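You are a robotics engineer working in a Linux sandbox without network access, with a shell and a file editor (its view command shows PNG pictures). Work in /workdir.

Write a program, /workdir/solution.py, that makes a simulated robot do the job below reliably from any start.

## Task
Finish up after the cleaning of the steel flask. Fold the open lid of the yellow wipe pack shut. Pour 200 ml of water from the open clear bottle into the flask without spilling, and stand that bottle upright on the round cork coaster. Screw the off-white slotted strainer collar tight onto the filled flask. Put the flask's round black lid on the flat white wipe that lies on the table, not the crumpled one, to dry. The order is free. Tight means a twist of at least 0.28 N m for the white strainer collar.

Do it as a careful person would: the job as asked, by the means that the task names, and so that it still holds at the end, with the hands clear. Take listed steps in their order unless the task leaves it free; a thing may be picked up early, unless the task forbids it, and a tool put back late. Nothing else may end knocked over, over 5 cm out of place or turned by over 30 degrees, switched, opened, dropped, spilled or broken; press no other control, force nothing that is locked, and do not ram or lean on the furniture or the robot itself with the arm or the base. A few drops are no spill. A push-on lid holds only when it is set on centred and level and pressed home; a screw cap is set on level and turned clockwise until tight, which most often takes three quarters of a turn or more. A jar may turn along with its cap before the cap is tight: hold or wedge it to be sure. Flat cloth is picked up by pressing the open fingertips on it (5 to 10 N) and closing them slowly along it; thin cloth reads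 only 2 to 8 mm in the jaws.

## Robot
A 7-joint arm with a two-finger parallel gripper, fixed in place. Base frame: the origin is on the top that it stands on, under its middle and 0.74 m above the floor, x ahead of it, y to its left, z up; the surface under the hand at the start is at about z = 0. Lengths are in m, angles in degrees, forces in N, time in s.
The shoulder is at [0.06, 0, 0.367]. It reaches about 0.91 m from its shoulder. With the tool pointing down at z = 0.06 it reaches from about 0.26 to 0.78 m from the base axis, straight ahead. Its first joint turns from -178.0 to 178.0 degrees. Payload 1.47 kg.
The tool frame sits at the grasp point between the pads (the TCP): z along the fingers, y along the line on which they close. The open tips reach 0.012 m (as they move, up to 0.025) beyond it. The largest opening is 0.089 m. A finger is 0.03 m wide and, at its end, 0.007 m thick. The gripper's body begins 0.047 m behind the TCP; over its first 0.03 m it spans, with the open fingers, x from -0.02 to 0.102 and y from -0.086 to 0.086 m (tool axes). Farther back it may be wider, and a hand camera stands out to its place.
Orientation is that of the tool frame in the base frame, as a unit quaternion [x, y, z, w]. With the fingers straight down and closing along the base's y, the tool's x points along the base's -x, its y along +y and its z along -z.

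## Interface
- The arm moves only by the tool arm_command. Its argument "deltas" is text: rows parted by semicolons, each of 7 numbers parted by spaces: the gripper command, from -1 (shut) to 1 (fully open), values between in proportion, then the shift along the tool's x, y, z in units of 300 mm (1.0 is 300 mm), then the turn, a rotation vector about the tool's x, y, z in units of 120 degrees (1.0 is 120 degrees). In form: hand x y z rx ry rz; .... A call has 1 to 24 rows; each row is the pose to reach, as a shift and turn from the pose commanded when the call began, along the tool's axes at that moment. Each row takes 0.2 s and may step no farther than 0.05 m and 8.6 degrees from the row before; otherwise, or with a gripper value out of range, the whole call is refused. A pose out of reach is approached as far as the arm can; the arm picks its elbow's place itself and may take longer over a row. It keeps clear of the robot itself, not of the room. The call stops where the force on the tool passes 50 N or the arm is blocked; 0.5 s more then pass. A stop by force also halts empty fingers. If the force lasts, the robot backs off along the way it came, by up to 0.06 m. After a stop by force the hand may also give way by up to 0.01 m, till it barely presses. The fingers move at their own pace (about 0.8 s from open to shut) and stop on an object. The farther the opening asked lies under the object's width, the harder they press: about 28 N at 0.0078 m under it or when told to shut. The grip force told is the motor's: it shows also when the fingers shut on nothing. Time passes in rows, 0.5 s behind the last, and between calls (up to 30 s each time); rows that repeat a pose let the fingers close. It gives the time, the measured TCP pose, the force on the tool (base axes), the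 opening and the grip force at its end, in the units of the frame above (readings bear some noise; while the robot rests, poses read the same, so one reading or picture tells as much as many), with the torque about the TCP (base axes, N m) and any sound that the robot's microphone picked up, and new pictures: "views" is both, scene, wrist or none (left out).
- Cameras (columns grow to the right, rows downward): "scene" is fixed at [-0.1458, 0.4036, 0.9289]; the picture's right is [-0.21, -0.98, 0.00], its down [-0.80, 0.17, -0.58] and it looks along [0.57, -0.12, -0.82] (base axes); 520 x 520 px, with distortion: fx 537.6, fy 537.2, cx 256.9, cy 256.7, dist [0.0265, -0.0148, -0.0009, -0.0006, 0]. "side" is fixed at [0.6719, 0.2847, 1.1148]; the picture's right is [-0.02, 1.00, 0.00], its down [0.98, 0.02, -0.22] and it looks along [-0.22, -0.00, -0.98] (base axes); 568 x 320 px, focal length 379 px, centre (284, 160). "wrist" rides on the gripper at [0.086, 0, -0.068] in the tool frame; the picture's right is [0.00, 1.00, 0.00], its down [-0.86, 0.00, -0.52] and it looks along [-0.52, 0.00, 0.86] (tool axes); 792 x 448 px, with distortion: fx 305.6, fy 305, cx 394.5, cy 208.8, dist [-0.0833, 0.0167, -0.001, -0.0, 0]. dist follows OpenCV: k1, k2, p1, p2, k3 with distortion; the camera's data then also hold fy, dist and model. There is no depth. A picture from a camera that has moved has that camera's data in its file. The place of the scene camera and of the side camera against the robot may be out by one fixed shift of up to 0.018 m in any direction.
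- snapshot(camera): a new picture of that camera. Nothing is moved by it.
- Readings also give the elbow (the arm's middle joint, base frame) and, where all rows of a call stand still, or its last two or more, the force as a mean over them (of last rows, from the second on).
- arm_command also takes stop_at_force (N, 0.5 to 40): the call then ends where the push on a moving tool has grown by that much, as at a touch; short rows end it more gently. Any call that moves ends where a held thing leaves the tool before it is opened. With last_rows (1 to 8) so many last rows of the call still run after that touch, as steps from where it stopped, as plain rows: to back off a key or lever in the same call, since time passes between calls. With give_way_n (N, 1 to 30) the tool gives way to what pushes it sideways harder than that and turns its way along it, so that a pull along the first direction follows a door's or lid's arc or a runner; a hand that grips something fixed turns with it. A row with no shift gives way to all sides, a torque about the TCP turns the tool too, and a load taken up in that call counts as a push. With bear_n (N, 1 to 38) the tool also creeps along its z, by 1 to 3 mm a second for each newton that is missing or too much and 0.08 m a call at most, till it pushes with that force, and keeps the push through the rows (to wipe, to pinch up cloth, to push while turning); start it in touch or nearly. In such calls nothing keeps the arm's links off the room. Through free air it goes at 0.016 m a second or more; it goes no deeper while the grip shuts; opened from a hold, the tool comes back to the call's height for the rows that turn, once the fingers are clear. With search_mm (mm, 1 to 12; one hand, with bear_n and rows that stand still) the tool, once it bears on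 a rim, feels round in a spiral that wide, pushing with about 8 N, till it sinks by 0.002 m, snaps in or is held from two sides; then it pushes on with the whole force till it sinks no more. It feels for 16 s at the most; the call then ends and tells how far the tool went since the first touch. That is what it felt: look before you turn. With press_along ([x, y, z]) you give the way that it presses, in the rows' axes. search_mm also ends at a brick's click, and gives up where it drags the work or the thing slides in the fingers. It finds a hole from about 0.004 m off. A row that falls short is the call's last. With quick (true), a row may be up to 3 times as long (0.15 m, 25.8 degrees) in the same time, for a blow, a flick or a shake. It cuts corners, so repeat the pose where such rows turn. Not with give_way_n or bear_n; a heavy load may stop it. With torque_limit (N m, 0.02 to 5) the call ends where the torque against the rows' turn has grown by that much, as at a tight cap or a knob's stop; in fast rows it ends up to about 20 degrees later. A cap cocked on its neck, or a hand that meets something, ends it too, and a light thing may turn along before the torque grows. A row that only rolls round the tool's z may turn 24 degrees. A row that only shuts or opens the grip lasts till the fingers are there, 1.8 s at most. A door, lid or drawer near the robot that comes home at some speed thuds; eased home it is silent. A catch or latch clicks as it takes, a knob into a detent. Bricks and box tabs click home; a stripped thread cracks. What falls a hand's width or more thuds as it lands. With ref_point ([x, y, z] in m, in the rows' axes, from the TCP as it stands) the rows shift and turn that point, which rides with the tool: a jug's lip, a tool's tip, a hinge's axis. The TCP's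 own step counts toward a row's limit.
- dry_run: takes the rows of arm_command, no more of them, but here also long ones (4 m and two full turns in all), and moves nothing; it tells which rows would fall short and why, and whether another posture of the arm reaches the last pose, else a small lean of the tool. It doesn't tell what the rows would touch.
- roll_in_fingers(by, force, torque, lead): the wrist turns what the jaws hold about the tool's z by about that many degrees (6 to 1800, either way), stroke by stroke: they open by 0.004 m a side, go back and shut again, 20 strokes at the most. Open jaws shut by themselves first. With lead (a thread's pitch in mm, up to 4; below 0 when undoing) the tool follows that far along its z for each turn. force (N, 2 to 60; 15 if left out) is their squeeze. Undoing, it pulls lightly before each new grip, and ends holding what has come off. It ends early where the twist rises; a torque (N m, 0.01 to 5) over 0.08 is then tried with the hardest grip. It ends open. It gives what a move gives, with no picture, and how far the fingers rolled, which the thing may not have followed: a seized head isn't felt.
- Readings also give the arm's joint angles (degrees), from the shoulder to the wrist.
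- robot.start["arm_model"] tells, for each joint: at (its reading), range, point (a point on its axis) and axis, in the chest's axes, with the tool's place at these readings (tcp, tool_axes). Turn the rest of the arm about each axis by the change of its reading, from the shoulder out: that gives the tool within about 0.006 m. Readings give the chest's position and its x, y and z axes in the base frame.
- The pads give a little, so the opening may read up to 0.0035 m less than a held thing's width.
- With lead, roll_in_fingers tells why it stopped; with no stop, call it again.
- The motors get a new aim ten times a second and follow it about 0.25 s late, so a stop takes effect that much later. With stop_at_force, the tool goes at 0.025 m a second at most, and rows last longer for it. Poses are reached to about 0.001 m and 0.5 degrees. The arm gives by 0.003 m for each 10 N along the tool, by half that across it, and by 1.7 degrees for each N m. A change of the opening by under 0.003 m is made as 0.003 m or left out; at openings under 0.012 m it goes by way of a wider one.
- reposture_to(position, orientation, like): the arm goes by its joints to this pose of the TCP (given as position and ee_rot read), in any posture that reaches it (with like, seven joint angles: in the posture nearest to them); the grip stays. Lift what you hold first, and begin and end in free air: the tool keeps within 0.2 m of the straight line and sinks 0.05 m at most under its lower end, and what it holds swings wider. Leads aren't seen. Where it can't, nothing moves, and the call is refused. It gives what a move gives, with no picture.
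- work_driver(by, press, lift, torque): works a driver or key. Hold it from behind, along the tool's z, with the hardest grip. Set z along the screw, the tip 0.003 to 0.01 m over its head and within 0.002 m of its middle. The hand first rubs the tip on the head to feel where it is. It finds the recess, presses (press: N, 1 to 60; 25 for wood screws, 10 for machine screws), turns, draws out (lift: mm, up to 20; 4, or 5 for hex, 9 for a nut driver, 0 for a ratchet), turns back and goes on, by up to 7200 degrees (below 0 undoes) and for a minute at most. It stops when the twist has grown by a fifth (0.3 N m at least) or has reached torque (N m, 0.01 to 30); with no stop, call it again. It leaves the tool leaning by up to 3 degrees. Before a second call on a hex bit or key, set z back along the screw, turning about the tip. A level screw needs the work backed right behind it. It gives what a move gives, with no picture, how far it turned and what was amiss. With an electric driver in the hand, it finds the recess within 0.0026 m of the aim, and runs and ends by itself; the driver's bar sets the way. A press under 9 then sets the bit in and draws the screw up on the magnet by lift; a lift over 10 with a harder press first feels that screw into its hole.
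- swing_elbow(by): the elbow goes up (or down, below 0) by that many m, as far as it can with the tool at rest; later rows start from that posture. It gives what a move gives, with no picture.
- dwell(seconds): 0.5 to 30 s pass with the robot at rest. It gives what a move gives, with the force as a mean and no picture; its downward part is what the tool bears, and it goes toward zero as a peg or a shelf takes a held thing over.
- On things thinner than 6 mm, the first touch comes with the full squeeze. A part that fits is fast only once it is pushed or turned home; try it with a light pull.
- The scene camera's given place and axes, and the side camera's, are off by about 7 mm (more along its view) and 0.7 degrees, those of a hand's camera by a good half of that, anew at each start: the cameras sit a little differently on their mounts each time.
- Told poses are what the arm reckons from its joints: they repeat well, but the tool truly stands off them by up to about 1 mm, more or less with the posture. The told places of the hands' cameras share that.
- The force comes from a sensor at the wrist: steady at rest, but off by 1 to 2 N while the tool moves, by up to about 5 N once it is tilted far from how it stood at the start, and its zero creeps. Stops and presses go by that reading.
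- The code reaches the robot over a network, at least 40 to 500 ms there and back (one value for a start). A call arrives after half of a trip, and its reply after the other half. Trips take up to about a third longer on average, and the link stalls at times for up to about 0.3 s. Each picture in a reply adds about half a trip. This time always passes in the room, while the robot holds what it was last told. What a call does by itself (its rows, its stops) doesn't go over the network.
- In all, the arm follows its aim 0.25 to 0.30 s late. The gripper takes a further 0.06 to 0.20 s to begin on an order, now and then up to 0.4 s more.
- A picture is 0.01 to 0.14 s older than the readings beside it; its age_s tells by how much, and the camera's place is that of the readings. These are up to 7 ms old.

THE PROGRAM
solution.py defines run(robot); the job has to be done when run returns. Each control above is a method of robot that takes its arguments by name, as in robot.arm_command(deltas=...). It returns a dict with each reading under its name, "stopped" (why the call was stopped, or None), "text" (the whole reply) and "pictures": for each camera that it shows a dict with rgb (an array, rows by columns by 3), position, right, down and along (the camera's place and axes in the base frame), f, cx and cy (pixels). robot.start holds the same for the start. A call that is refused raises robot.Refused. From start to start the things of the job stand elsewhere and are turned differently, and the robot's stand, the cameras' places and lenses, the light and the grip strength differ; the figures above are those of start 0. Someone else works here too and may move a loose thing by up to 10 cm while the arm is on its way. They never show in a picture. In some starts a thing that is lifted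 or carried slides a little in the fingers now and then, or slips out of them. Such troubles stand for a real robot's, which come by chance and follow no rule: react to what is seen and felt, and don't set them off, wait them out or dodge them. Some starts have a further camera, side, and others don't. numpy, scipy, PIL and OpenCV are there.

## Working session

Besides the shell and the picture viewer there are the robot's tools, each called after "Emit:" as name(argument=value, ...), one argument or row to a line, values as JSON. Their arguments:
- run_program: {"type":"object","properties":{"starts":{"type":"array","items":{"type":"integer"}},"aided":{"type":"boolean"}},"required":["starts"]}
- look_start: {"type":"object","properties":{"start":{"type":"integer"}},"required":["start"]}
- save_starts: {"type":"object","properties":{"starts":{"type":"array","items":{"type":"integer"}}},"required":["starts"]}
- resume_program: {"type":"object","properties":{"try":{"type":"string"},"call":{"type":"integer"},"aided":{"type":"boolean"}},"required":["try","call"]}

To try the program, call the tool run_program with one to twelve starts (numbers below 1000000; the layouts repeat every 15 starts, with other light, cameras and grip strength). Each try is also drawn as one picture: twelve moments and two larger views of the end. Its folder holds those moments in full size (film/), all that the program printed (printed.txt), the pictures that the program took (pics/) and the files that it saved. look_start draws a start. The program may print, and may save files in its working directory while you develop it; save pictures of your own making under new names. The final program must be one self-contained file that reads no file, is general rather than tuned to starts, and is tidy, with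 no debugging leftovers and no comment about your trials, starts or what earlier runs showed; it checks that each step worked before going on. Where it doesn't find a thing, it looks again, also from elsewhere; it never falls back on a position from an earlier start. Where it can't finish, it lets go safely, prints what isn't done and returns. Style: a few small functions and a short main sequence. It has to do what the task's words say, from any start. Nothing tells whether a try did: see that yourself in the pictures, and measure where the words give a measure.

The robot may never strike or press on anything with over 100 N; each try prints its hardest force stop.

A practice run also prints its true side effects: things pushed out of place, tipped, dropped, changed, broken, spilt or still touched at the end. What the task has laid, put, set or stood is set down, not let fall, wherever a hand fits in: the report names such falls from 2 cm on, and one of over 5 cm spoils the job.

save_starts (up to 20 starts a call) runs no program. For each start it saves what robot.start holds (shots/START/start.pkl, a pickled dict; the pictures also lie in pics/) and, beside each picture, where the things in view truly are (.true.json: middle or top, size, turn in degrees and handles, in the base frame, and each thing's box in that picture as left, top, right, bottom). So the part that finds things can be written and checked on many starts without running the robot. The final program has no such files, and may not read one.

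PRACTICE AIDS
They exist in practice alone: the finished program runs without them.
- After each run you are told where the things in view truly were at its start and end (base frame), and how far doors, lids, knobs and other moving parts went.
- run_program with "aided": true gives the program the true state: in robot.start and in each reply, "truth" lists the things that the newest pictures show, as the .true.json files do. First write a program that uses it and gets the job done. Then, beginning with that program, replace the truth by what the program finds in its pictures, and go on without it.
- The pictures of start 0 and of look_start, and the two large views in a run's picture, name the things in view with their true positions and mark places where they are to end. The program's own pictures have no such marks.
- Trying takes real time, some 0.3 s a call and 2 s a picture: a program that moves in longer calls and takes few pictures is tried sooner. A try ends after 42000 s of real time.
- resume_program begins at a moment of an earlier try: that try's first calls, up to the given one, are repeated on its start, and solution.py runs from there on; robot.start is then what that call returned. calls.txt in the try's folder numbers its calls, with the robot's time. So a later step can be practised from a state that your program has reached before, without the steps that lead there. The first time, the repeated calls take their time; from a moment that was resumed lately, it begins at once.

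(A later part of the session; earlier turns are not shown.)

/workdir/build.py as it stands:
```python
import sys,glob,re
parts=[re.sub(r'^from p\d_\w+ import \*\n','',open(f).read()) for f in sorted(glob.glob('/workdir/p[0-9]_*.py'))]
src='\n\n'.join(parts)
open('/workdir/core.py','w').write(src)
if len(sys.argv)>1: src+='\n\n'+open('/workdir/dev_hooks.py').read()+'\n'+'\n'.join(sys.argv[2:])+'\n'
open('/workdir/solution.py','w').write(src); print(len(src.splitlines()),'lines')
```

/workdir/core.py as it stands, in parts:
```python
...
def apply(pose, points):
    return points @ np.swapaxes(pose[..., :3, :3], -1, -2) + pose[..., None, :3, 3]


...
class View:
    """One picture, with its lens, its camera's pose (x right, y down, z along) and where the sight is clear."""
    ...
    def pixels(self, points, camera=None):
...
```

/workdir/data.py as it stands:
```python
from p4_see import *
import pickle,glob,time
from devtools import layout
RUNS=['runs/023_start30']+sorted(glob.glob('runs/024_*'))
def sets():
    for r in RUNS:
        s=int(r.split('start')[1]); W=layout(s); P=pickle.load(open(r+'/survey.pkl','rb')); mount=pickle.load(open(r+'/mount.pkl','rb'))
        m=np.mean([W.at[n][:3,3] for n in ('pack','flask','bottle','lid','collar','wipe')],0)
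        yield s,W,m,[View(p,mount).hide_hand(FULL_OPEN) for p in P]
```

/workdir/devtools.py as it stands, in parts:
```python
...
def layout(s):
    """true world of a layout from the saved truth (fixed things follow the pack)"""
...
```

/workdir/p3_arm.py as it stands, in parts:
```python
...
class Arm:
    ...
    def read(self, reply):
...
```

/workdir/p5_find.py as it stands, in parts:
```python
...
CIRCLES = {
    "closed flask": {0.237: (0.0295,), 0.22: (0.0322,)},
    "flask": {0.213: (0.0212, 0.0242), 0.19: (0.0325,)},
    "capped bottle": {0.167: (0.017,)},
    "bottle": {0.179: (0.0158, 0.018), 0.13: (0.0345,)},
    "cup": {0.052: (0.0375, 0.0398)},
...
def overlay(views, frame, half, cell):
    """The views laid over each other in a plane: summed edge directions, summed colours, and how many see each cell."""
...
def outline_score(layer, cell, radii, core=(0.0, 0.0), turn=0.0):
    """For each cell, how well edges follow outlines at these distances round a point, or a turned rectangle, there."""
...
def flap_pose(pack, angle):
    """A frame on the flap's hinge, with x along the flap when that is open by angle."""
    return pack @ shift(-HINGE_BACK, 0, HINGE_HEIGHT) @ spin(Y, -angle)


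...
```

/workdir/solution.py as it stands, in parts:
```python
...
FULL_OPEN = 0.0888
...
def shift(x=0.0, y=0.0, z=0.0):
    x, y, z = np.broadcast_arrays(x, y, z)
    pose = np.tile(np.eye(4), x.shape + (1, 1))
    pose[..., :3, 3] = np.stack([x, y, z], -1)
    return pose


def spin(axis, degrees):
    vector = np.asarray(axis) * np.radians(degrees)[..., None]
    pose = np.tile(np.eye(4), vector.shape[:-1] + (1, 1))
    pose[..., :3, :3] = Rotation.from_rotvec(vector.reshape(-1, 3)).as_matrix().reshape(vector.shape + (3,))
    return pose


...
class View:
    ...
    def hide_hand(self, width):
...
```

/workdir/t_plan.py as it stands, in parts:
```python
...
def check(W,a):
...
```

```bash
cd /workdir; grep -v -E "press|find .* 6 reach" runs/025_start45/log.txt | cut -c1-220 | head -70
```

```text
   46 #30 top -0.0001 middle [0.476 0.403 0.04 ] mount (array([ 0.001, -0.002, -0.002]), array([-0.045,  0.091,  0.485]))
   95 #59   pack 6 0.67 [ 0.609  0.473 -0.   ] [0.1 0.1 0. ]
   95 #59 seen {'bottle': [0.62, 0.1292], 'capped bottle': [0.4279, 0.1224], 'coaster': [0.199, 0.3314], 'collar': [0.4677, 0.269], 'cup': [0.3616, 0.394], 'flask': [0.5194, 0.1873], 'lid': [0.6878, 0.3036], 'pack': [0.6
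   95 #59 STEP fold the wipe pack's lid shut
  114 #61 plan n 462 cost 0.6 pitch 88 q [53. 18.  6. 86. -3. 69.  7.] real 102
  120 #65   pack 1 0.61 [ 0.609  0.474 -0.   ] [0.1 0.9 0. ]
  142 #75   reply None stopped in row 11: the force on the tool changed by as much as was asked; the commanded pose now lies on the row's line, as far along as the tool got F [-0.2  0.4  0.7] w 0.0 
  142 #75   touch True dz -10.5 z 0.0702 F [-0.2  0.4  0.7]
  155 #80   reply None stopped in row 5: the force on the tool passed its limit at 108 N (the readings are from after the stop); the commanded pose is now the measured one F [-6.07 -3.85 28.59] w 0.0044 
  216 #115   pack 6 0.65 [ 0.634  0.473 -0.   ] [0.2 0.  0. ]
  216 #115 seen {'bottle': [0.6205, 0.1302], 'capped bottle': [0.4277, 0.1222], 'coaster': [0.1994, 0.3308], 'collar': [0.4674, 0.2687], 'cup': [0.3616, 0.3942], 'flask': [0.5194, 0.1879], 'lid': [0.6874, 0.3027], 'pack'
  216 #115 STEP fold the wipe pack's lid shut
  228 #117 plan n 462 cost 1.1 pitch 83 q [50. 52.  1. 43. -1. 75.  1.] real 231
  233 #121   pack 1 0.58 [ 0.634  0.474 -0.   ] [0.2 1.  0. ]
  254 #131   reply None stopped in row 9: the force on the tool changed by as much as was asked; the commanded pose now lies on the row's line, as far along as the tool got F [-0.5  0.1  1.2] w 0.0 
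  254 #131   touch True dz -7.5 z 0.0730 F [-0.5  0.1  1.2]
  271 #138 TROUBLE Traceback (most recent call last):
  File "solution.py", line 1238, in run
    do(arm, world)
    ~~^^^^^^^^^^^^
  File "solution.py", line 1299, in g
    log('STEP',what); do(arm,world); g.w=world
                      ~~^^^^^^^^^^^
  File "solution.py", line 1053, in fold_flap
    arm.go(plan["away"])
    ~~~~~~^^^^^^^^^^^^^^
  File "solution.py", line 386, in go
    raise Trouble(self.reply["stopped"] or "the arm fell short of its goal")
<run_path>.Trouble: the arm fell short of its goal

  332 #172   pack 6 0.65 [ 0.63  0.47 -0.  ] [0.  0.1 0. ]
  332 #172 seen {'bottle': [0.6204, 0.1303], 'capped bottle': [0.4277, 0.1221], 'coaster': [0.1993, 0.3307], 'collar': [0.4675, 0.2688], 'cup': [0.3617, 0.3941], 'flask': [0.5192, 0.1881], 'lid': [0.6875, 0.3026], 'pack'
  332 #172 STEP fold the wipe pack's lid shut
  344 #175 plan n 460 cost 1.0 pitch 84 q [43. 43.  4. 46. -4. 88. 24.] real 351
  350 #179   pack 1 0.60 [ 0.629  0.471 -0.   ] [-0.4  1.4  0. ]
  371 #189   reply None stopped in row 9: the force on the tool changed by as much as was asked; the commanded pose now lies on the row's line, as far along as the tool got F [ 0.  -0.4  1.1] w 0.0 
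  371 #189   touch True dz -8.1 z 0.0724 F [ 0.  -0.4  1.1]
  388 #196 TROUBLE Traceback (most recent call last):
  File "solution.py", line 1238, in run
    do(arm, world)
    ~~^^^^^^^^^^^^
  File "solution.py", line 1299, in g
    log('STEP',what); do(arm,world); g.w=world
                      ~~^^^^^^^^^^^
  File "solution.py", line 1053, in fold_flap
    arm.go(plan["away"])
    ~~~~~~^^^^^^^^^^^^^^
  File "solution.py", line 386, in go
    raise Trouble(self.reply["stopped"] or "the arm fell short of its goal")
<run_path>.Trouble: the arm fell short of its goal

  445 #229   pack 6 0.65 [ 0.623  0.463 -0.   ] [-0.   0.1  0. ]
  445 #229 seen {'bottle': [0.6204, 0.1304], 'capped bottle': [0.4277, 0.1222], 'coaster': [0.1993, 0.3308], 'collar': [0.4673, 0.2688], 'cup': [0.3618, 0.3939], 'flask': [0.5193, 0.1882], 'lid': [0.6875, 0.3026], 'pack'
  445 #229 STEP fold the wipe pack's lid shut
  457 #231 plan n 461 cost 0.7 pitch 87 q [43. 40. -3. 65. -5. 49. 15.] real 450
  462 #235   pack 1 0.59 [ 0.623  0.464 -0.   ] [-0.2  1.2  0. ]
  484 #245   reply None stopped in row 10: the force on the tool changed by as much as was asked; the commanded pose now lies on the row's line, as far along as the tool got F [0.3 0.  0.6] w 0.0 SHORT
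  484 #245   touch True dz -8.5 z 0.0721 F [0.3 0.  0.6]
  501 #252 TROUBLE Traceback (most recent call last):
  File "solution.py", line 1238, in run
    do(arm, world)
    ~~^^^^^^^^^^^^
  File "solution.py", line 1299, in g
    log('STEP',what); do(arm,world); g.w=world
                      ~~^^^^^^^^^^^
  File "solution.py", line 1053, in fold_flap
    arm.go(plan["away"])
    ~~~~~~^^^^^^^^^^^^^^
  File "solution.py", line 386, in go
    raise Trouble(self.reply["stopped"] or "the arm fell short of its goal")
```

View /workdir/runs/025_start45/film.png

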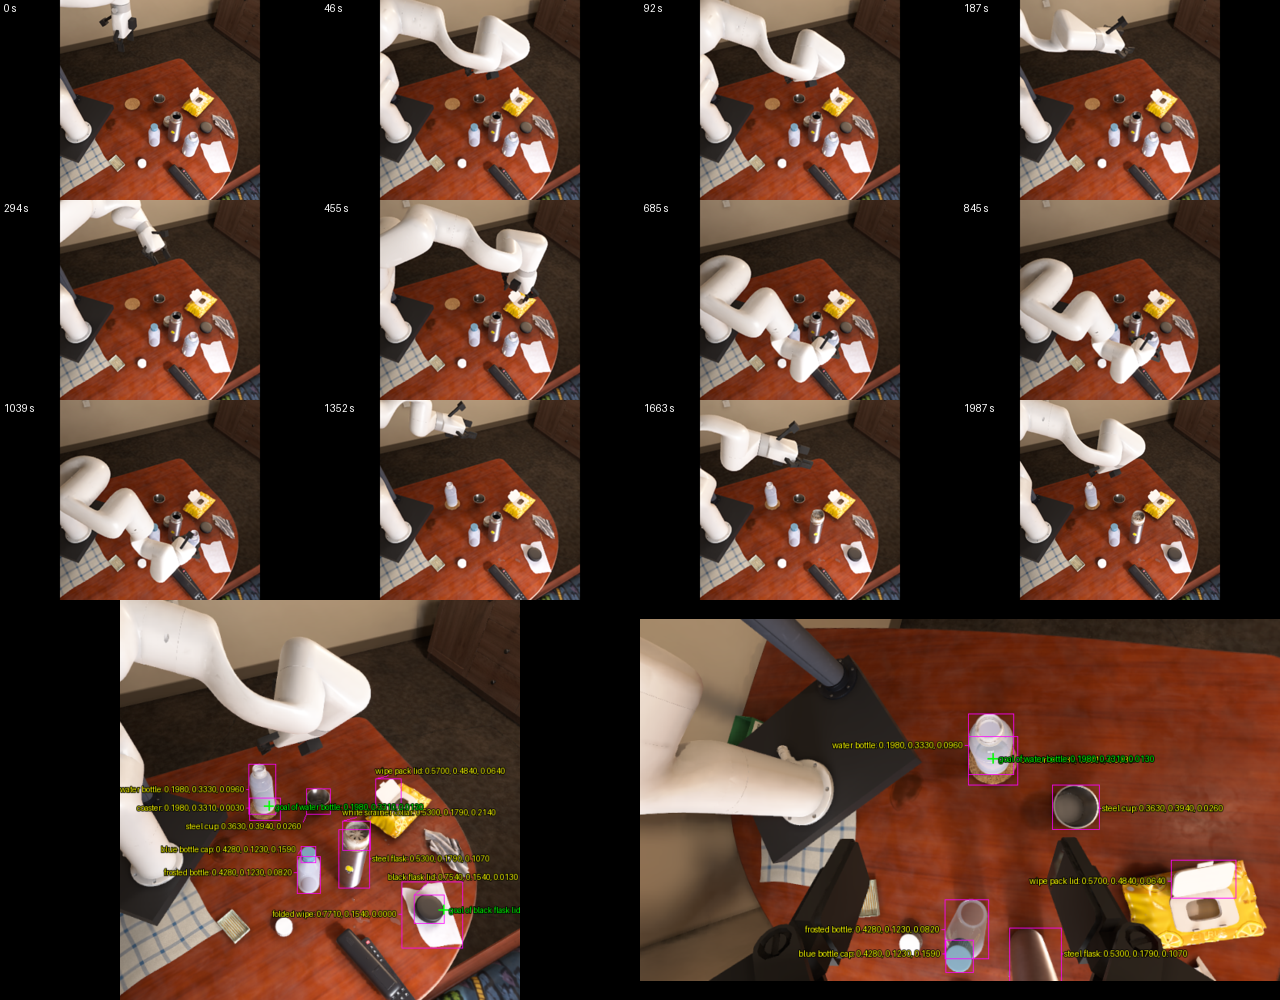

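```bash
cd /workdir && grep -m1 " seen " runs/025_start45/log.txt | cut -c200-; awk '/STEP pour/{f=1} f' runs/025_start45/log.txt | grep -v -E "find .* 6 reach|changed by as much|pack 6" | sed -E "s/ seen \{.*\} flap/ seen/" | cut -c1-150
```

```text
0.3036], 'pack': [0.6092, 0.473], 'wipe': [0.7642, 0.1532]} flap 30 views [37, 41, 46, 50, 55, 59] real 88
  560 #286 STEP pour 200 ml into the flask
  585 #287 plan n 401 cost 3.6 pitch 24 q [ -15.   -6.  -10.  148.   82.   83. -142.] real 584
  591 #291   find bottle 1 reach 0.008 score 0.33 [ 0.62   0.132 -0.   ] d [-0.8  1.9  0. ]
  628 #313   touch True dz 0.8 z 0.1080 F [ 1.1 -0.2 -3.2]
  664 #336   touch True dz 0.7 z 0.1079 F [ 0.9 -0.1 -2.8]
  699 #359   touch True dz 0.0 z 0.1072 F [ 1.1 -0.4 -2.9]
  712 #367 WEIGHT 360.6
  712 #367 TIP from 360.6 to 160.6 tilt 87.46 twist 65
  716 #369   took bottle w 0.0657
  726 #374   slide bottle [0.2 0.7 0. ] score 0.61
  726 #374   find flask 1 reach 0.008 score 0.60 [ 0.519  0.188 -0.   ] d [-0.3 -0.4  0. ]
  769 #388   touch True dz -0.5 z 0.1072 F [ 0.7 -0.5  0.2]
  805 #411   touch True dz -0.4 z 0.1078 F [ 0.9 -0.6  0.1]
  841 #434   touch True dz 0.4 z 0.1086 F [ 1.  -0.5  0.4]
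  877 #457   touch True dz 0.6 z 0.1088 F [ 1.3 -0.6 -0.1]
  889 #465 WEIGHT 198.0
  889 #465 TIP from 160.6 to 123.1 tilt 89.80 twist 65
  893 #467   took bottle w 0.0657
  903 #472   slide bottle [ 0.7  0.8 -1. ] score 0.56
  903 #472   find flask 1 reach 0.008 score 0.58 [ 0.519  0.188 -0.   ] d [-0.3 -0.3  0. ]
  941 #485   touch True dz 0.4 z 0.1088 F [ 0.6 -1.2  0. ]
  976 #508   touch True dz 0.0 z 0.1088 F [ 0.6 -0.8  0. ]
 1013 #531   touch True dz 0.1 z 0.1089 F [ 1.  -0.5  0. ]
 1049 #554   touch True dz 0.7 z 0.1095 F [ 0.8 -0.8  0.5]
 1061 #562 WEIGHT 158.0
 1117 #595 seen 30 views [572, 576, 581, 586, 591, 595] real 1989
 1117 #595 STEP stand the bottle on the coaster
 1134 #597 plan n 278 cost 0.8 pitch 90 q [ 9. 11. -2. 96.  2. 81. 13.] real 2010
 1140 #601   find bottle 1 reach 0.008 score 0.37 [ 0.619  0.133 -0.   ] d [-1.7 -0.2  0. ]
 1148 #604   took bottle w 0.036
 1159 #609   find coaster 1 reach 0.008 score 0.72 [ 0.199  0.331 -0.   ] d [-0.4  0.4  0. ]
 1166 #612   touch True dz -0.8 z 0.1841 F [-0.5 -0.3  0.9]
 1226 #647 seen 30 views [622, 626, 633, 638, 643, 647] real 2110
 1226 #647 STEP put the black lid on the flat wipe
 1238 #648 plan n 377 cost 1.7 pitch 90 q [  17.   32.    2.   73.   -2.   72. -157.] real 2123
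 1244 #652   find lid 1 reach 0.008 score 0.64 [ 0.687  0.304 -0.   ] d [-0.1  1.2  0. ]
 1252 #655   took lid w 0.0728
 1266 #661   touch True dz 0.7 z 0.0211 F [0. 0. 1.]
 1326 #696 seen 30 views [672, 676, 681, 687, 692, 696] real 2215
 1380 #726 seen 30 views [703, 707, 712, 717, 722, 726] real 2264
 1380 #726 STEP set the collar on the flask
 1403 #729 plan n 460 cost 2.5 pitch 80 q [ 34. -37.   2. 147. -21.  51.  52.] real 2298
 1410 #733   find collar 1 reach 0.008 score 0.58 [ 0.468  0.269 -0.   ] d [ 0.4 -0.1  0. ]
 1418 #736   took collar w 0.0636
 1428 #741   slide collar [-4.7 -0.3 -3. ] score 0.59
 1428 #741   find flask 1 reach 0.008 score 0.61 [ 0.519  0.188 -0.   ] d [-0.7 -0.   0. ]
 1436 #744   touch True dz 7.7 z 0.2396 F [ 0.  -0.1  0.5]
 1485 #775 seen 30 views [752, 756, 761, 766, 771, 775] real 2389
 1539 #805 seen 30 views [782, 786, 791, 796, 801, 805] real 2433
 1539 #805 STEP screw the collar tight
 1548 #807 plan n 489 cost 0.6 pitch 90 q [26. 13.  3. 94. -2. 66.  9.] real 2441
 1553 #811   find closed flask 1 reach 0.008 score 0.34 [ 0.534  0.182 -0.   ] d [ 1.9 -1.7  0. ]
 1564 #815   touch True dz 14.2 z 0.2041 F [-0.4 -0.1  1.1]
 1565 #816    press 18.0 0 j7 -144 [0.5344, 0.1819, 0.2038] F [-1.  -0.5 12.7] Tz 0.01 
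 1567 #817    press 18.0 0 j7 -144 [0.5346, 0.182, 0.2038] F [-3.1 -1.3 18.4] Tz 0.02 
 1568 #818    press 18.0 24.0 j7 -138 [0.5345, 0.1819, 0.204] F [-0.4  0.4  0.8] Tz 0.02 STOP
 1570 #819    press 0.0 0 j7 -138 [0.5343, 0.1819, 0.204] F [-0.4  0.1  1. ] Tz 0.01 
 1579 #823   touch True dz 1.8 z 0.2028 F [-0.6  0.1  1.3]
 1580 #824    press 42.0 0 j7 -4 [0.535, 0.1832, 0.2024] F [-1.6  1.  12. ] Tz -0.02 
 1582 #825    press 42.0 0 j7 -5 [0.5352, 0.1836, 0.2021] F [-3.8 -0.3 23. ] Tz 0.01 
 1584 #826    press 42.0 0 j7 -5 [0.5355, 0.1842, 0.2018] F [-4.6 -0.3 34.6] Tz 0.00 
 1586 #827    press 42.0 0 j7 -5 [0.5354, 0.1852, 0.2016] F [-5.9  0.4 42.1] Tz -0.02 
 1588 #828   reply None stopped in row 4: the force on the tool passed its limit at 60 N (the readings are from after the stop); the commanded pose is
 1588 #828    press 42.0 2.0 j7 -3 [0.5346, 0.1862, 0.1991] F [-3.2  2.9 40.3] Tz 0.00 STOP
 1589 #829    press 42.0 2.0 j7 -1 [0.5341, 0.1869, 0.1982] F [ 0.1 -0.5  0.1] Tz 0.00 
 1591 #830    press 42.0 2.0 j7 1 [0.5333, 0.1863, 0.1934] F [ 0.6 -0.7  4.7] Tz 0.05 
 1593 #831    press 42.0 2.0 j7 3 [0.5337, 0.1866, 0.1933] F [-1.3 -1.3 16.6] Tz 0.04 
 1595 #832    press 42.0 2.0 j7 5 [0.5342, 0.1865, 0.1932] F [-2.7 -2.2 28.7] Tz 0.08 
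 1597 #833    press 42.0 2.0 j7 6 [0.5349, 0.186, 0.1932] F [-5.8 -3.2 41.2] Tz 0.04 
 1599 #834    press 42.0 2.0 j7 9 [0.5351, 0.1857, 0.1932] F [-2.1 -2.2 40. ] Tz 0.08 
 1600 #835    press 42.0 2.0 j7 10 [0.5351, 0.1853, 0.1932] F [-1.6 -2.7 42.6] Tz 0.08 
 1602 #836    press 42.0 2.0 j7 12 [0.5352, 0.185, 0.1932] F [-3.1 -3.6 42.1] Tz 0.08 
 1604 #837    press 42.0 2.0 j7 15 [0.5354, 0.185, 0.1932] F [-0.4 -3.1 40.8] Tz 0.10 
 1606 #838    press 42.0 2.0 j7 16 [0.5358, 0.1848, 0.1933] F [-3.2 -3.8 43.4] Tz 0.08 
 1608 #839    press 42.0 2.0 j7 18 [0.5359, 0.1845, 0.1932] F [-1.8 -3.2 41.5] Tz 0.08 
 1610 #840    press 42.0 2.0 j7 20 [0.5359, 0.1842, 0.1931] F [-1.8 -2.9 41.7] Tz 0.07 
 1611 #841    press 42.0 2.0 j7 22 [0.5359, 0.1839, 0.1931] F [-1.5 -3.3 41.8] Tz 0.08 
 1613 #842    press 42.0 2.0 j7 24 [0.5359, 0.1835, 0.1929] F [-1.1 -3.9 41.6] Tz 0.09 
 1615 #843    press 42.0 2.0 j7 26 [0.5363, 0.1833, 0.193] F [-3.9 -4.8 44.7] Tz 0.09 
 1617 #844    press 42.0 2.0 j7 27 [0.5361, 0.1831, 0.1929] F [-2.7 -4.1 41. ] Tz 0.08 
 1619 #845    press 42.0 2.0 j7 30 [0.5363, 0.1828, 0.1929] F [-3.6 -4.6 42.6] Tz 0.09 
 1620 #846    press 42.0 2.0 j7 32 [0.5363, 0.1824, 0.1929] F [-1.6 -3.9 40.4] Tz 0.06 
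 1622 #847    press 42.0 2.0 j7 33 [0.5365, 0.1823, 0.1929] F [-2.7 -3.8 42.4] Tz 0.08 
 1624 #848    press 0.0 0 j7 33 [0.5362, 0.1823, 0.1929] F [-1.9 -3.5 30.8] Tz 0.08 
 1626 #849    press 0.0 0 j7 33 [0.5359, 0.1823, 0.1929] F [ 0.9 -2.6 18.1] Tz 0.08 
 1628 #850    press 0.0 0 j7 33 [0.5354, 0.1826, 0.1932] F [ 1.2 -1.2  6.2] Tz 0.03 
 1630 #851    press 0.0 0 j7 32 [0.5343, 0.1825, 0.1934] F [ 0.8 -0.2  0.6] Tz 0.01 
 1631 #852 TWIST 0.08
 1684 #884 seen 30 views [860, 864, 869, 875, 880, 884] real 2690
 1738 #914 seen 30 views [891, 895, 900, 905, 910, 914] real 2739
 1738 #914 STEP screw the collar tight
 1746 #916 plan n 478 cost 0.6 pitch 90 q [ 21.   1.   0. 108.  -0.  73.  -1.] real 2746
 1751 #920   find closed flask 1 reach 0.008 score 0.45 [ 0.525  0.18  -0.   ] d [-2.7 -0.6  0. ]
 1762 #924   touch True dz 2.8 z 0.1930 F [-0.2 -0.8  0.5]
 1764 #925    press 18.0 0 j7 -145 [0.5254, 0.1796, 0.1929] F [-0.9 -1.  12.6] Tz 0.00 
 1766 #926    press 18.0 0 j7 -145 [0.5255, 0.1797, 0.1929] F [-3.3 -0.9 19.5] Tz -0.02 
 1768 #927    press 18.0 0 j7 -145 [0.5255, 0.1797, 0.1929] F [-2.4 -0.4 17.9] Tz -0.02 
 1771 #928    press 18.0 24.0 j7 -122 [0.5249, 0.1802, 0.1925] F [-1.4  1.1 15.7] Tz 0.06 
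 1773 #929    press 18.0 24.0 j7 -100 [0.5258, 0.1807, 0.1922] F [-0.   0.7 18. ] Tz 0.04 
 1775 #930    press 18.0 24.0 j7 -76 [0.5262, 0.1807, 0.1919] F [ 1.5  1.4 16.1] Tz 0.03 
 1778 #931    press 18.0 24.0 j7 -53 [0.5272, 0.1809, 0.1916] F [ 1.3  1.2 19. ] Tz 0.04 
 1780 #932    press 18.0 24.0 j7 -30 [0.5283, 0.1806, 0.1912] F [ 1.8 -0.6 17.3] Tz 0.05 
 1783 #933    press 18.0 24.0 j7 -7 [0.5286, 0.1802, 0.191] F [ 2.2 -0.2 17.3] Tz 0.04 
 1786 #934    press 18.0 24.0 j7 16 [0.5296, 0.1799, 0.1909] F [ 2.  -1.2 17.4] Tz 0.05 
 1788 #935    press 18.0 24.0 j7 39 [0.5297, 0.1793, 0.1905] F [ 2.1 -1.5 17.5] Tz 0.04 
 1790 #936    press 18.0 24.0 j7 62 [0.5306, 0.1782, 0.19] F [ 0.3 -2.  17.9] Tz 0.07 
 1792 #937    press 18.0 24.0 j7 84 [0.5303, 0.1777, 0.1897] F [-1.8 -3.6 19.7] Tz 0.05 
 1794 #938    press 18.0 24.0 j7 107 [0.5296, 0.1772, 0.1895] F [-0.3 -1.7 15.6] Tz 0.07 
 1796 #939    press 18.0 24.0 j7 130 [0.5297, 0.1774, 0.1892] F [-2.2 -2.2 20.3] Tz 0.04 
 1799 #940    press 18.0 24.0 j7 152 [0.5294, 0.1778, 0.1889] F [-2.6 -0.4 17.1] Tz 0.04 
 1800 #941    press 0.0 0 j7 152 [0.5285, 0.1772, 0.1891] F [1.4 0.7 3.5] Tz 0.03 
 1802 #942    press 0.0 0 j7 152 [0.5285, 0.1775, 0.1891] F [ 0.2 -0.1  0.6] Tz 0.01 
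 1812 #946   touch True dz 2.7 z 0.1890 F [-0.2 -0.3  0.7]
 1814 #947    press 18.0 0 j7 -138 [0.5289, 0.1788, 0.1892] F [-3.6 -0.2 13.2] Tz 0.00 
 1816 #948    press 18.0 0 j7 -138 [0.5282, 0.1789, 0.1891] F [-4.  -0.  17.6] Tz 0.00 
 1819 #949    press 18.0 24.0 j7 -115 [0.5279, 0.1796, 0.1888] F [-3.1  0.9 17.7] Tz 0.05 
 1821 #950    press 18.0 24.0 j7 -92 [0.5281, 0.1803, 0.1884] F [-0.1  1.6 16.2] Tz 0.04 
 1823 #951    press 18.0 24.0 j7 -69 [0.5291, 0.1798, 0.188] F [ 0.4  1.3 17.4] Tz 0.03 
 1825 #952    press 18.0 24.0 j7 -46 [0.5296, 0.18, 0.1877] F [ 1.6  0.9 17. ] Tz 0.04 
 1828 #953    press 18.0 24.0 j7 -23 [0.5305, 0.1802, 0.1874] F [ 1.6  0.4 18.3] Tz 0.02 
 1830 #954    press 18.0 24.0 j7 -0 [0.5309, 0.1798, 0.1872] F [ 1.5  0.4 17.1] Tz 0.04 
 1832 #955    press 18.0 24.0 j7 23 [0.5323, 0.1797, 0.187] F [ 1.7 -0.7 18.8] Tz 0.03 
 1834 #956    press 18.0 24.0 j7 41 [0.5321, 0.1792, 0.187] F [-0.1 -0.4  1.5] Tz 0.01 STOP
 1836 #957    press 0.0 0 j7 41 [0.5318, 0.179, 0.1868] F [0.  0.2 0.3] Tz 0.00 
 1843 #961   touch True dz 2.0 z 0.1867 F [-0.8 -0.1  0.6]
 1845 #962    press 42.0 0 j7 1 [0.5327, 0.1784, 0.1866] F [-1.3 -0.4 12.4] Tz -0.01 
 1847 #963    press 42.0 0 j7 1 [0.5337, 0.1788, 0.1868] F [-4.7 -1.6 25.2] Tz 0.00 
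 1849 #964    press 42.0 0 j7 1 [0.5336, 0.1788, 0.1868] F [-6.2 -2.6 37.2] Tz 0.01 
 1851 #965    press 42.0 0 j7 1 [0.5335, 0.1788, 0.1867] F [-3.6 -1.7 40.6] Tz 0.00 
 1852 #966    press 42.0 2.0 j7 3 [0.5335, 0.1788, 0.1867] F [-4.7 -2.6 42.7] Tz 0.20 
 1854 #967    press 42.0 2.0 j7 4 [0.5335, 0.1787, 0.1867] F [-2.3 -2.1 41.5] Tz 0.27 
 1856 #968    press 42.0 2.0 j7 6 [0.5334, 0.1785, 0.1866] F [-2.4 -2.3 41.5] Tz 0.30 
 1858 #969    press 42.0 2.0 j7 8 [0.5335, 0.1785, 0.1866] F [-0.8 -1.6 41.2] Tz 0.33 
 1860 #970    press 42.0 2.0 j7 10 [0.5334, 0.1783, 0.1866] F [-3.5 -2.4 43.7] Tz 0.38 
 1862 #971    press 42.0 2.0 j7 12 [0.5335, 0.1785, 0.1865] F [-4.3 -2.1 42.6] Tz 0.30 
 1864 #972    press 42.0 2.0 j7 14 [0.5337, 0.1784, 0.1866] F [ 0.3 -1.1 39.4] Tz 0.39 
 1865 #973    press 42.0 2.0 j7 16 [0.5341, 0.1783, 0.1865] F [-2.8 -1.4 43.4] Tz 0.36 
 1867 #974    press 0.0 0 j7 16 [0.5338, 0.1783, 0.1864] F [ 1.6 -0.2 30.4] Tz 0.22 
 1869 #975    press 0.0 0 j7 16 [0.5335, 0.1782, 0.1864] F [ 0.9  0.1 19.2] Tz 0.14 
 1871 #976    press 0.0 0 j7 16 [0.5325, 0.1775, 0.1867] F [1.4 0.6 7.6] Tz 0.04 
 1872 #977    press 0.0 0 j7 16 [0.5321, 0.1774, 0.1868] F [-0.3  0.1  1. ] Tz 0.01 
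 1874 #978 TWIST 0.36
 1928 #1010 seen 30 views [986, 990, 995, 1001, 1006, 1010] real 3283
 1986 #1042 seen 30 views [1017, 1021, 1028, 1033, 1038, 1042] real 3341
 1986 #1042 END real 3341
```

```bash
cd /workdir; grep -E " seen " runs/025_start45/log.txt | tail -9 | cut -c1-330; sed -n '286,330p' runs/025_start45/calls.txt | cut -c1-110; cat > t_close.py <<'E'
import pickle,sys
from p6_moves import *
def load(run):
    import __main__
    C=pickle.load(open(f'{run}/close.pkl','rb'))
    for c in C:
        v=View.__new__(View); v.__dict__.update(c['view']); v.clear=v.clear.astype(np.float32); c['view']=v
    return C
def draw(c,pose=None):
    v=c['view']; img=v.rgb.copy(); img[v.clear==0]//=2; pose=c['pose'] if pose is None else pose
    for h,rs in CIRCLES.get(c['name'],{}).items():
        for r in rs:
            a=np.linspace(0,6.28,40); P=apply(pose,np.stack([r*np.cos(a),r*np.sin(a),0*a+h],1))
            for p in v.pixels(P): cv2.circle(img,tuple(np.int32(p.round()).tolist()),1,(0,255,0),-1)
    return img[...,::-1]
if __name__=='__main__':
    C=load(sys.argv[1]); 
    if len(sys.argv)==2: print([(i,c['kind'][0],c['name']) for i,c in enumerate(C)])
    else:
        I=[draw(C[int(i)]) for i in sys.argv[2:]]; I+=[0*I[0]]*(len(I)%2)
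        cv2.imwrite('v/close.png',np.vstack([np.hstack(I[k:k+2]) for k in range(0,len(I),2)]))
E
python3 t_close.py runs/025_start45
```

```text
 1226 #647 seen {'bottle': [0.1976, 0.3337], 'capped bottle': [0.4276, 0.1222], 'coaster': [0.1997, 0.3302], 'collar': [0.4673, 0.2687], 'cup': [0.3616, 0.394], 'flask': [0.5194, 0.1881], 'lid': [0.6874, 0.3027], 'pack': [0.6198, 0.4606], 'wipe': [0.7629, 0.1554]} flap 30 views [622, 626, 633, 638, 643, 647] real 2110
 1326 #696 seen {'bottle': [0.1977, 0.3337], 'capped bottle': [0.4276, 0.1223], 'coaster': [0.1996, 0.3305], 'collar': [0.4673, 0.2689], 'cup': [0.3615, 0.3944], 'flask': [0.5196, 0.1879], 'lid': [0.7561, 0.1528], 'pack': [0.6197, 0.4608]} flap 30 views [672, 676, 681, 687, 692, 696] real 2215
 1380 #726 seen {'bottle': [0.1977, 0.3337], 'capped bottle': [0.4276, 0.1223], 'coaster': [0.1996, 0.3305], 'collar': [0.4673, 0.2689], 'cup': [0.3615, 0.3944], 'flask': [0.5196, 0.1879], 'lid': [0.7561, 0.1528], 'pack': [0.6197, 0.4608], 'wipe': [0.7564, 0.1524]} flap 30 views [703, 707, 712, 717, 722, 726] real 2264
 1485 #775 seen {'bottle': [0.1978, 0.3335], 'capped bottle': [0.4276, 0.1223], 'closed flask': [0.5325, 0.1833], 'coaster': [0.1998, 0.3304], 'cup': [0.3617, 0.3939], 'lid': [0.7562, 0.1527], 'pack': [0.6198, 0.4607]} flap 30 views [752, 756, 761, 766, 771, 775] real 2389
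 1539 #805 seen {'bottle': [0.1978, 0.3335], 'capped bottle': [0.4276, 0.1223], 'closed flask': [0.5325, 0.1833], 'coaster': [0.1998, 0.3304], 'cup': [0.3617, 0.3939], 'lid': [0.7562, 0.1527], 'pack': [0.6198, 0.4607], 'wipe': [0.7564, 0.1524]} flap 30 views [782, 786, 791, 796, 801, 805] real 2433
 1684 #884 seen {'bottle': [0.1981, 0.3338], 'capped bottle': [0.4277, 0.1224], 'closed flask': [0.5277, 0.1801], 'coaster': [0.1998, 0.3306], 'cup': [0.3616, 0.3944], 'lid': [0.756, 0.153], 'pack': [0.6199, 0.4608]} flap 30 views [860, 864, 869, 875, 880, 884] real 2690
 1738 #914 seen {'bottle': [0.1981, 0.3338], 'capped bottle': [0.4277, 0.1224], 'closed flask': [0.5277, 0.1801], 'coaster': [0.1998, 0.3306], 'cup': [0.3616, 0.3944], 'lid': [0.756, 0.153], 'pack': [0.6199, 0.4608], 'wipe': [0.7573, 0.1531]} flap 30 views [891, 895, 900, 905, 910, 914] real 2739
 1928 #1010 seen {'bottle': [0.1978, 0.3335], 'capped bottle': [0.4276, 0.1221], 'closed flask': [0.5275, 0.1785], 'coaster': [0.1996, 0.3303], 'cup': [0.3615, 0.3941], 'lid': [0.7562, 0.1528], 'pack': [0.6198, 0.4606]} flap 30 views [986, 990, 995, 1001, 1006, 1010] real 3283
 1986 #1042 seen {'bottle': [0.1978, 0.3335], 'capped bottle': [0.4276, 0.1221], 'closed flask': [0.5275, 0.1785], 'coaster': [0.1996, 0.3303], 'cup': [0.3615, 0.3941], 'lid': [0.7562, 0.1528], 'pack': [0.6198, 0.4606], 'wipe': [0.7564, 0.1524]} flap 30 views [1017, 1021, 1028, 1033, 1038, 1042] real 3341
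286 585.1 s reposture_to
287 587.7 s arm_command
288 589.8 s arm_command
289 591.3 s dwell
290 591.7 s snapshot
291 595.5 s arm_command
292 596.9 s arm_command
293 598.4 s dwell
294 599.8 s arm_command
295 601.4 s dwell
296 602.9 s arm_command
297 604.4 s dwell
298 606.4 s arm_command
299 608.0 s arm_command
300 609.4 s arm_command
301 610.8 s dwell
302 612.2 s arm_command
303 613.7 s dwell
304 615.1 s arm_command
305 616.6 s dwell
306 618.1 s arm_command
307 619.5 s dwell
308 621.0 s arm_command
309 622.5 s dwell
310 623.9 s arm_command
311 625.4 s dwell
312 627.6 s arm_command
313 629.6 s arm_command
314 631.1 s arm_command
315 632.5 s arm_command
316 634.0 s dwell
317 635.4 s arm_command
318 636.9 s dwell
319 638.2 s arm_command
320 639.7 s dwell
321 641.9 s arm_command
322 643.6 s arm_command
323 645.0 s arm_command
324 646.5 s dwell
325 647.9 s arm_command
326 649.4 s dwell
327 651.0 s arm_command
328 652.5 s dwell
329 653.8 s arm_command
330 655.4 s dwell
[(0, 'c', 'pack'), (1, 'c', 'pack'), (2, 'c', 'pack'), (3, 'c', 'pack'), (4, 'c', 'bottle'), (5, 's', 'bottle'), (6, 'c', 'flask'), (7, 's', 'bottle'), (8, 'c', 'flask'), (9, 'c', 'bottle'), (10, 'c', 'coaster'), (11, 'c', 'lid'), (12, 'c', 'collar'), (13, 's', 'collar'), (14, 'c', 'flask'), (15, 'c', 'closed flask'), (16, 'c', 'closed flask')]
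```

```bash
cd /workdir && python3 t_close.py runs/025_start45 4 5 6 9 13 14 15 16
```

```text
(no output)
```

View /workdir/v/close.png

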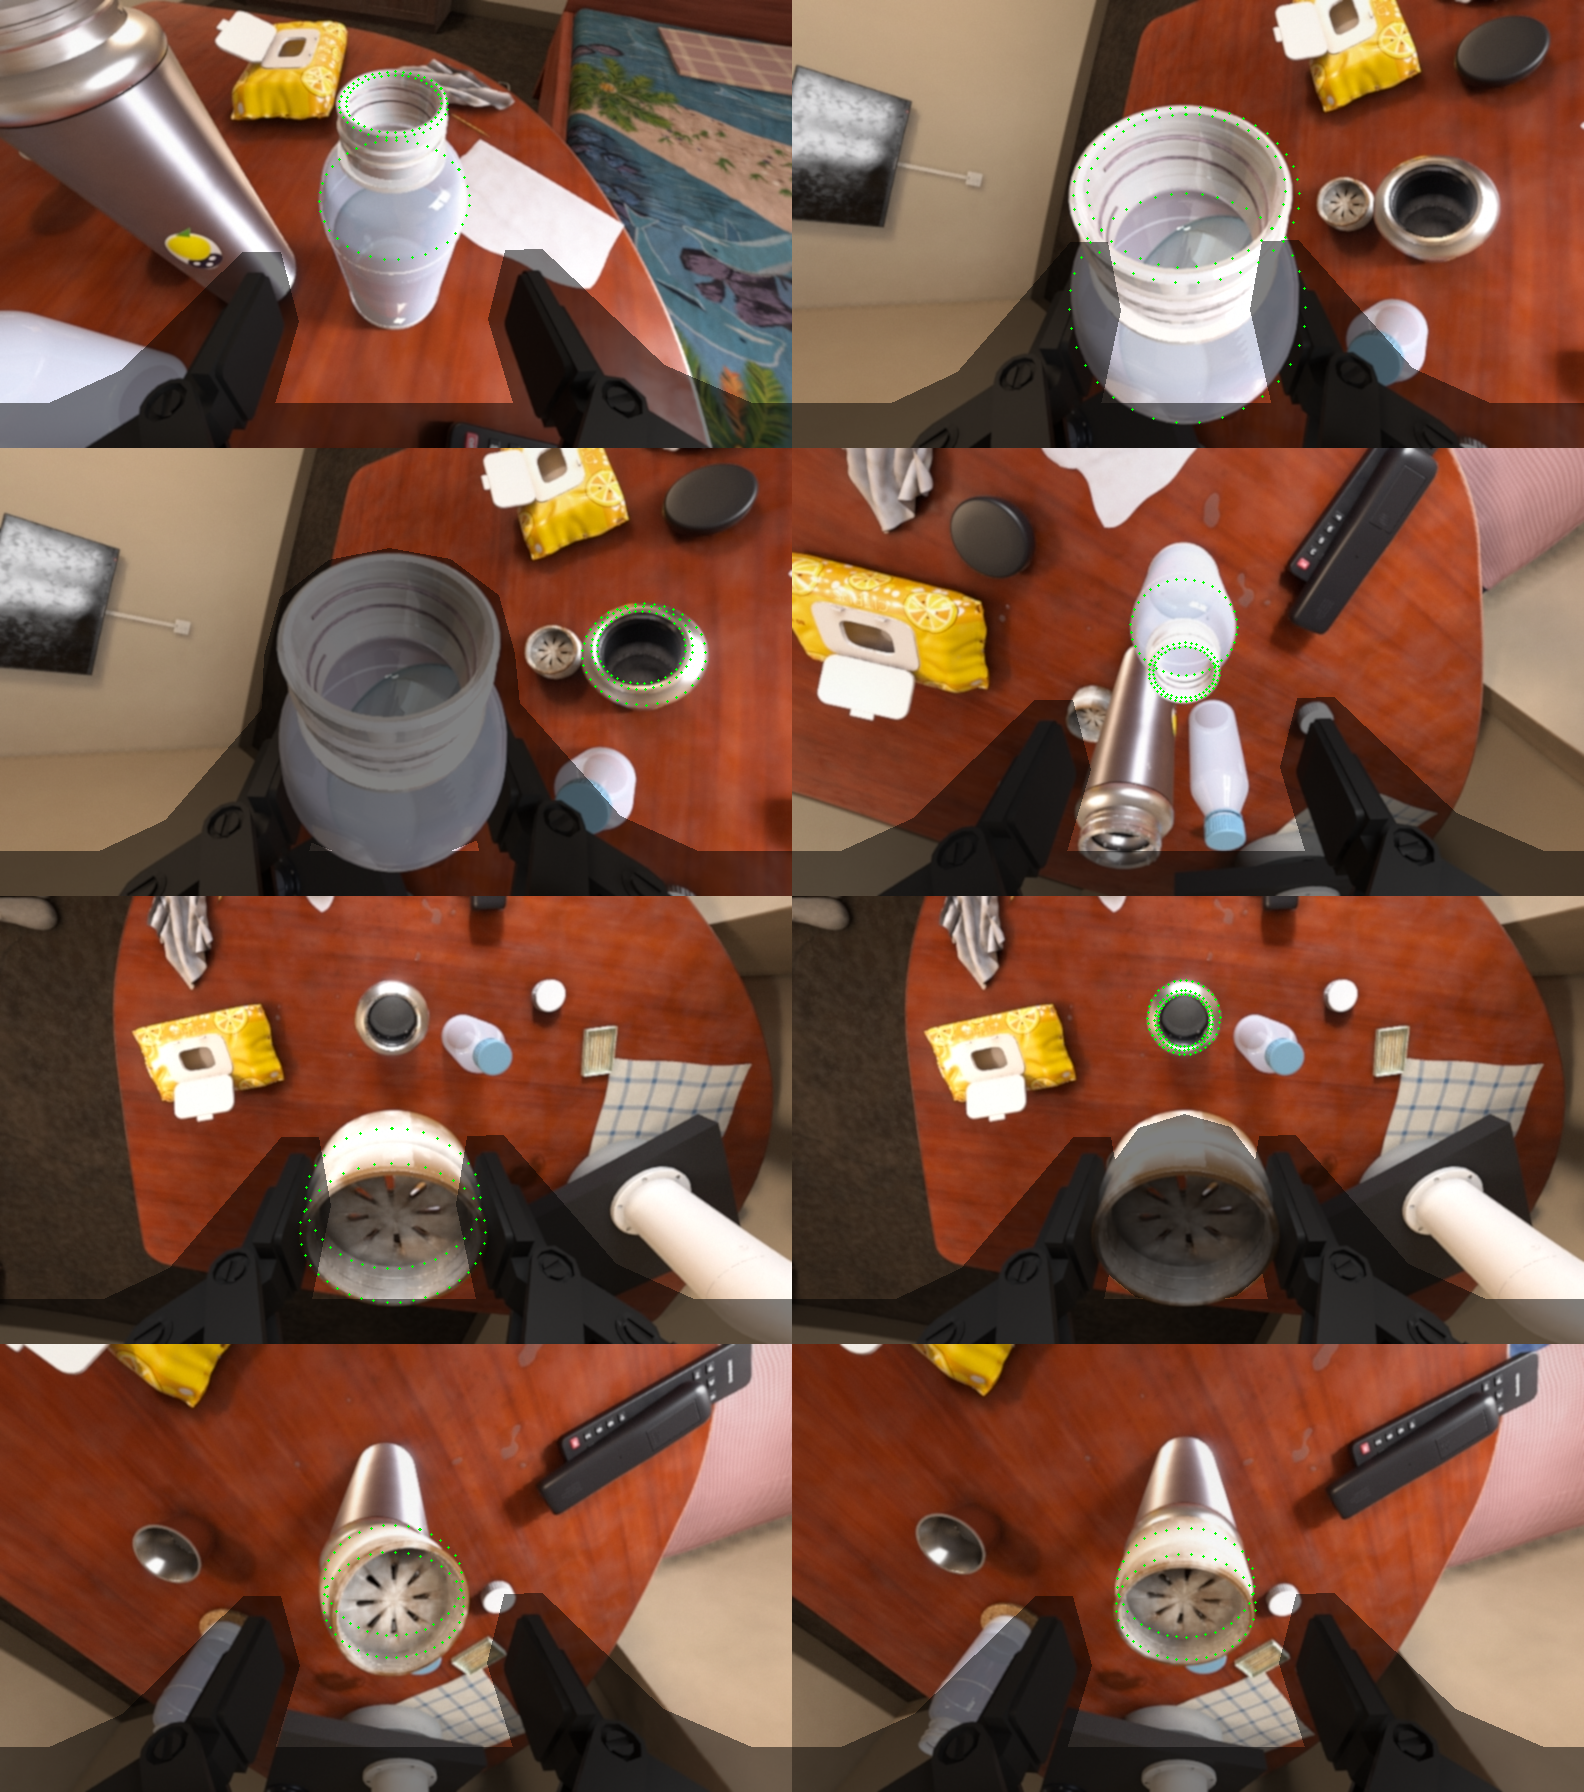

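```bash
cd /workdir
stat -c '%y %n' runs/024_*/survey.pkl runs/024_*/solution.py | sort | cut -c12-19,36-; cat > t_flap.py <<'E'
from data import *
from p5_find import *
import json
def load(run,ns,mount):
    out=[]
    for n in ns:
        f=f'{run}/pics/{n:03d}_wrist'; d=json.load(open(f+'.json')); d['rgb']=cv2.imread(f+'.png')[...,::-1].copy(); out.append(View(d,mount).hide_hand(FULL_OPEN))
    return out
def prof(V,pack):
    def score(pose, angle):
        layer = overlay(V, flap_pose(pose, angle) @ shift(0.028), 0.055, 0.001)
        return outline_score(layer, 0.001, [0.012], (0.016, 0.0355))[53:58, 53:58].max()
    for p in (pack,pack@spin(Z,180.)): print('  ',' '.join('%2d'%(100*score(p,a)) for a in range(30,155,5)))
if __name__=='__main__':
    r='runs/025_start45'; print(sorted(glob.glob(r+'/pics/*wrist.png'))[:14])
    V=load(r,[36,40,45,49,54,58],pickle.load(open(r+'/mount.pkl','rb'))); prof(V,layout(0).at['pack'])
    for s,T,m,V in sets(): print(s); prof(V[6:],T.at['pack'])
E
python3 t_flap.py
```

```text
18:11:15 runs/024_start32/solution.py
18:11:15 runs/024_start43/solution.py
18:11:16 runs/024_start38/solution.py
18:11:16 runs/024_start35/solution.py
18:11:29 runs/024_start39/solution.py
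18:11:30 runs/024_start31/solution.py
18:11:32 runs/024_start44/solution.py
18:12:12 runs/024_start43/survey.pkl
18:12:19 runs/024_start35/survey.pkl
18:12:25 runs/024_start38/survey.pkl
18:12:28 runs/024_start32/survey.pkl
18:12:38 runs/024_start44/survey.pkl
18:12:47 runs/024_start39/survey.pkl
18:12:49 runs/024_start31/survey.pkl
['runs/025_start45/pics/000_wrist.png', 'runs/025_start45/pics/009_wrist.png', 'runs/025_start45/pics/014_wrist.png', 'runs/025_start45/pics/020_wrist.png', 'runs/025_start45/pics/025_wrist.png', 'runs/025_start45/pics/032_wrist.png', 'runs/025_start45/pics/037_wrist.png', 'runs/025_start45/pics/046_wrist.png', 'runs/025_start45/pics/051_wrist.png', 'runs/025_start45/pics/058_wrist.png', 'runs/025_start45/pics/063_wrist.png', 'runs/025_start45/pics/069_wrist.png', 'runs/025_start45/pics/074_wrist.png', 'runs/025_start45/pics/082_wrist.png']Traceback (most recent call last):
  File "/workdir/t_flap.py", line 16, in <module>
    V=load(r,[36,40,45,49,54,58],pickle.load(open(r+'/mount.pkl','rb'))); prof(V,layout(0).at['pack'])
  File "/workdir/t_flap.py", line 7, in load
    f=f'{run}/pics/{n:03d}_wrist'; d=json.load(open(f+'.json')); d['rgb']=cv2.imread(f+'.png')[...,::-1].copy(); out.append(View(d,mount).hide_hand(FULL_OPEN))
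                                               ~~~~^^^^^^^^^^^
FileNotFoundError: [Errno 2] No such file or directory: 'runs/025_start45/pics/036_wrist.json'
```

```bash
cd /workdir; python3 - <<'E'
s=open('t_flap.py').read()
s=s.replace("for n in ns:\n        f=f'{run}/pics/{n:03d}_wrist';","for f in sorted(glob.glob(run+'/pics/*wrist.png'),key=lambda f:int(f.split('/')[-1].split('_')[0]))[1:][ns]:\n        f=f[:-4];").replace("[36,40,45,49,54,58]","slice(6,12)").replace("; print(sorted(glob.glob(r+'/pics/*wrist.png'))[:14])","")
open('t_flap.py','w').write(s)
E
python3 t_flap.py; head -75 runs/025_start45/calls.txt | awk '{printf "%s:%s ", $1, substr($4,1,4) $5 $6}'; echo; grep -c -i refus runs/025_start45/calls.txt
```

```text
   40 36 33 29 30 29 26 23 21 16 14 14 11 11 14 16 26 35 23 20 22 18 18 18 17
   29 21 16 15 10  6  4  4  1  3  6  1  3  4  6  3  2  6 10  7  6  7  8  9  9
30
   19 15 13 12  8  4  5  1  0  3  6  9 10 13 14 22 46 56 45 32 22 17 13 11 10
   32 29 27 22 17 12  8  3  1 -1  0 -1  0  1  3  4  1  5  2  5  3  9  6 11 10
31
   16 20 15 13  9  4  5  8 13 12 12 16 20 26 33 47 63 68 58 48 40 36 32 30 27
   29 29 28 28 24 22 21 18 19 14 13 13  7  7  2  0  3  0  2  4 -4  0  5  9  8
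32
   18 14 15 10 10  4  4  3  3  8 11 14 18 22 29 38 59 61 48 34 27 25 23 21 21
   21 21 19 16 15 13 11 10  7 10  5  4  7  2  0  3  2  4  1 -2 -2  1  5  6  8
35
   16 16 16 14 10  6  6  3  1  2  3  6  9 11 14 21 40 52 41 26 17 12 10  9  9
   32 30 28 23 20 19 12 10  6  5  3  2  2  3  3  3  1  5  5  6  9 10 10 13 13
38
   16 13 16 14 13  8  4  5  5  6  9  8 10 13 17 25 42 56 53 44 35 33 30 27 25
   37 36 33 30 30 28 24 23 20 19 14 12  6  3  0  6 10  8  7  4 11 13 17 15 18
39
    9  4  3  5  3  2  0  1  1  3  5  5  5  8 12 21 37 44 44 31 19 16 11  9  7
   13 15 12 12 13 13  8  6  6  4  0  0  0  0  0  6  6  1  2  1  7  8  9  9 12
43
   21 19 19 19 16 12 11  7  4  6 10 11 14 16 20 29 51 59 45 33 22 19 16 15 15
   34 32 28 26 23 18 14  9  7  4  3  2  2  0  0  8  0  1  1  0  2  8  5 10  7
44
   21 16 14 13  8  6  5  4  1  1  3  5  7 10 13 21 41 48 40 27 23 16 12 10  8
   30 26 24 19 16 13  7  4  0  1  0 -2 -1  5  6  2  4  4  4  5 10  9 10  8  7
1:repo 2:repo 3:repo 4:repo 5:arm_ 6:dwel 7:snap 8:repo 9:arm_ 10:dwel 11:snap 12:repo 13:repo 14:arm_ 15:dwel 16:snap 17:repo 18:arm_ 19:dwel 20:snap 21:repo 22:repo 23:arm_ 24:dwel 25:snap 26:repo 27:arm_ 28:dwel 29:snap 30:repo 31:repo 32:repo 33:repo 34:arm_ 35:dwel 36:snap 37:repo 38:arm_ 39:dwel 40:snap 41:repo 42:repo 43:arm_ 44:dwel 45:snap 46:repo 47:arm_ 48:dwel 49:snap 50:repo 51:repo 52:arm_ 53:dwel 54:snap 55:repo 56:arm_ 57:dwel 58:snap 59:repo 60:repo 61:arm_ 62:arm_ 63:dwel 64:snap 65:arm_ 66:arm_ 67:arm_ 68:arm_ 69:arm_ 70:arm_ 71:arm_ 72:arm_ 73:arm_ 74:arm_ 75:arm_ 
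0
```

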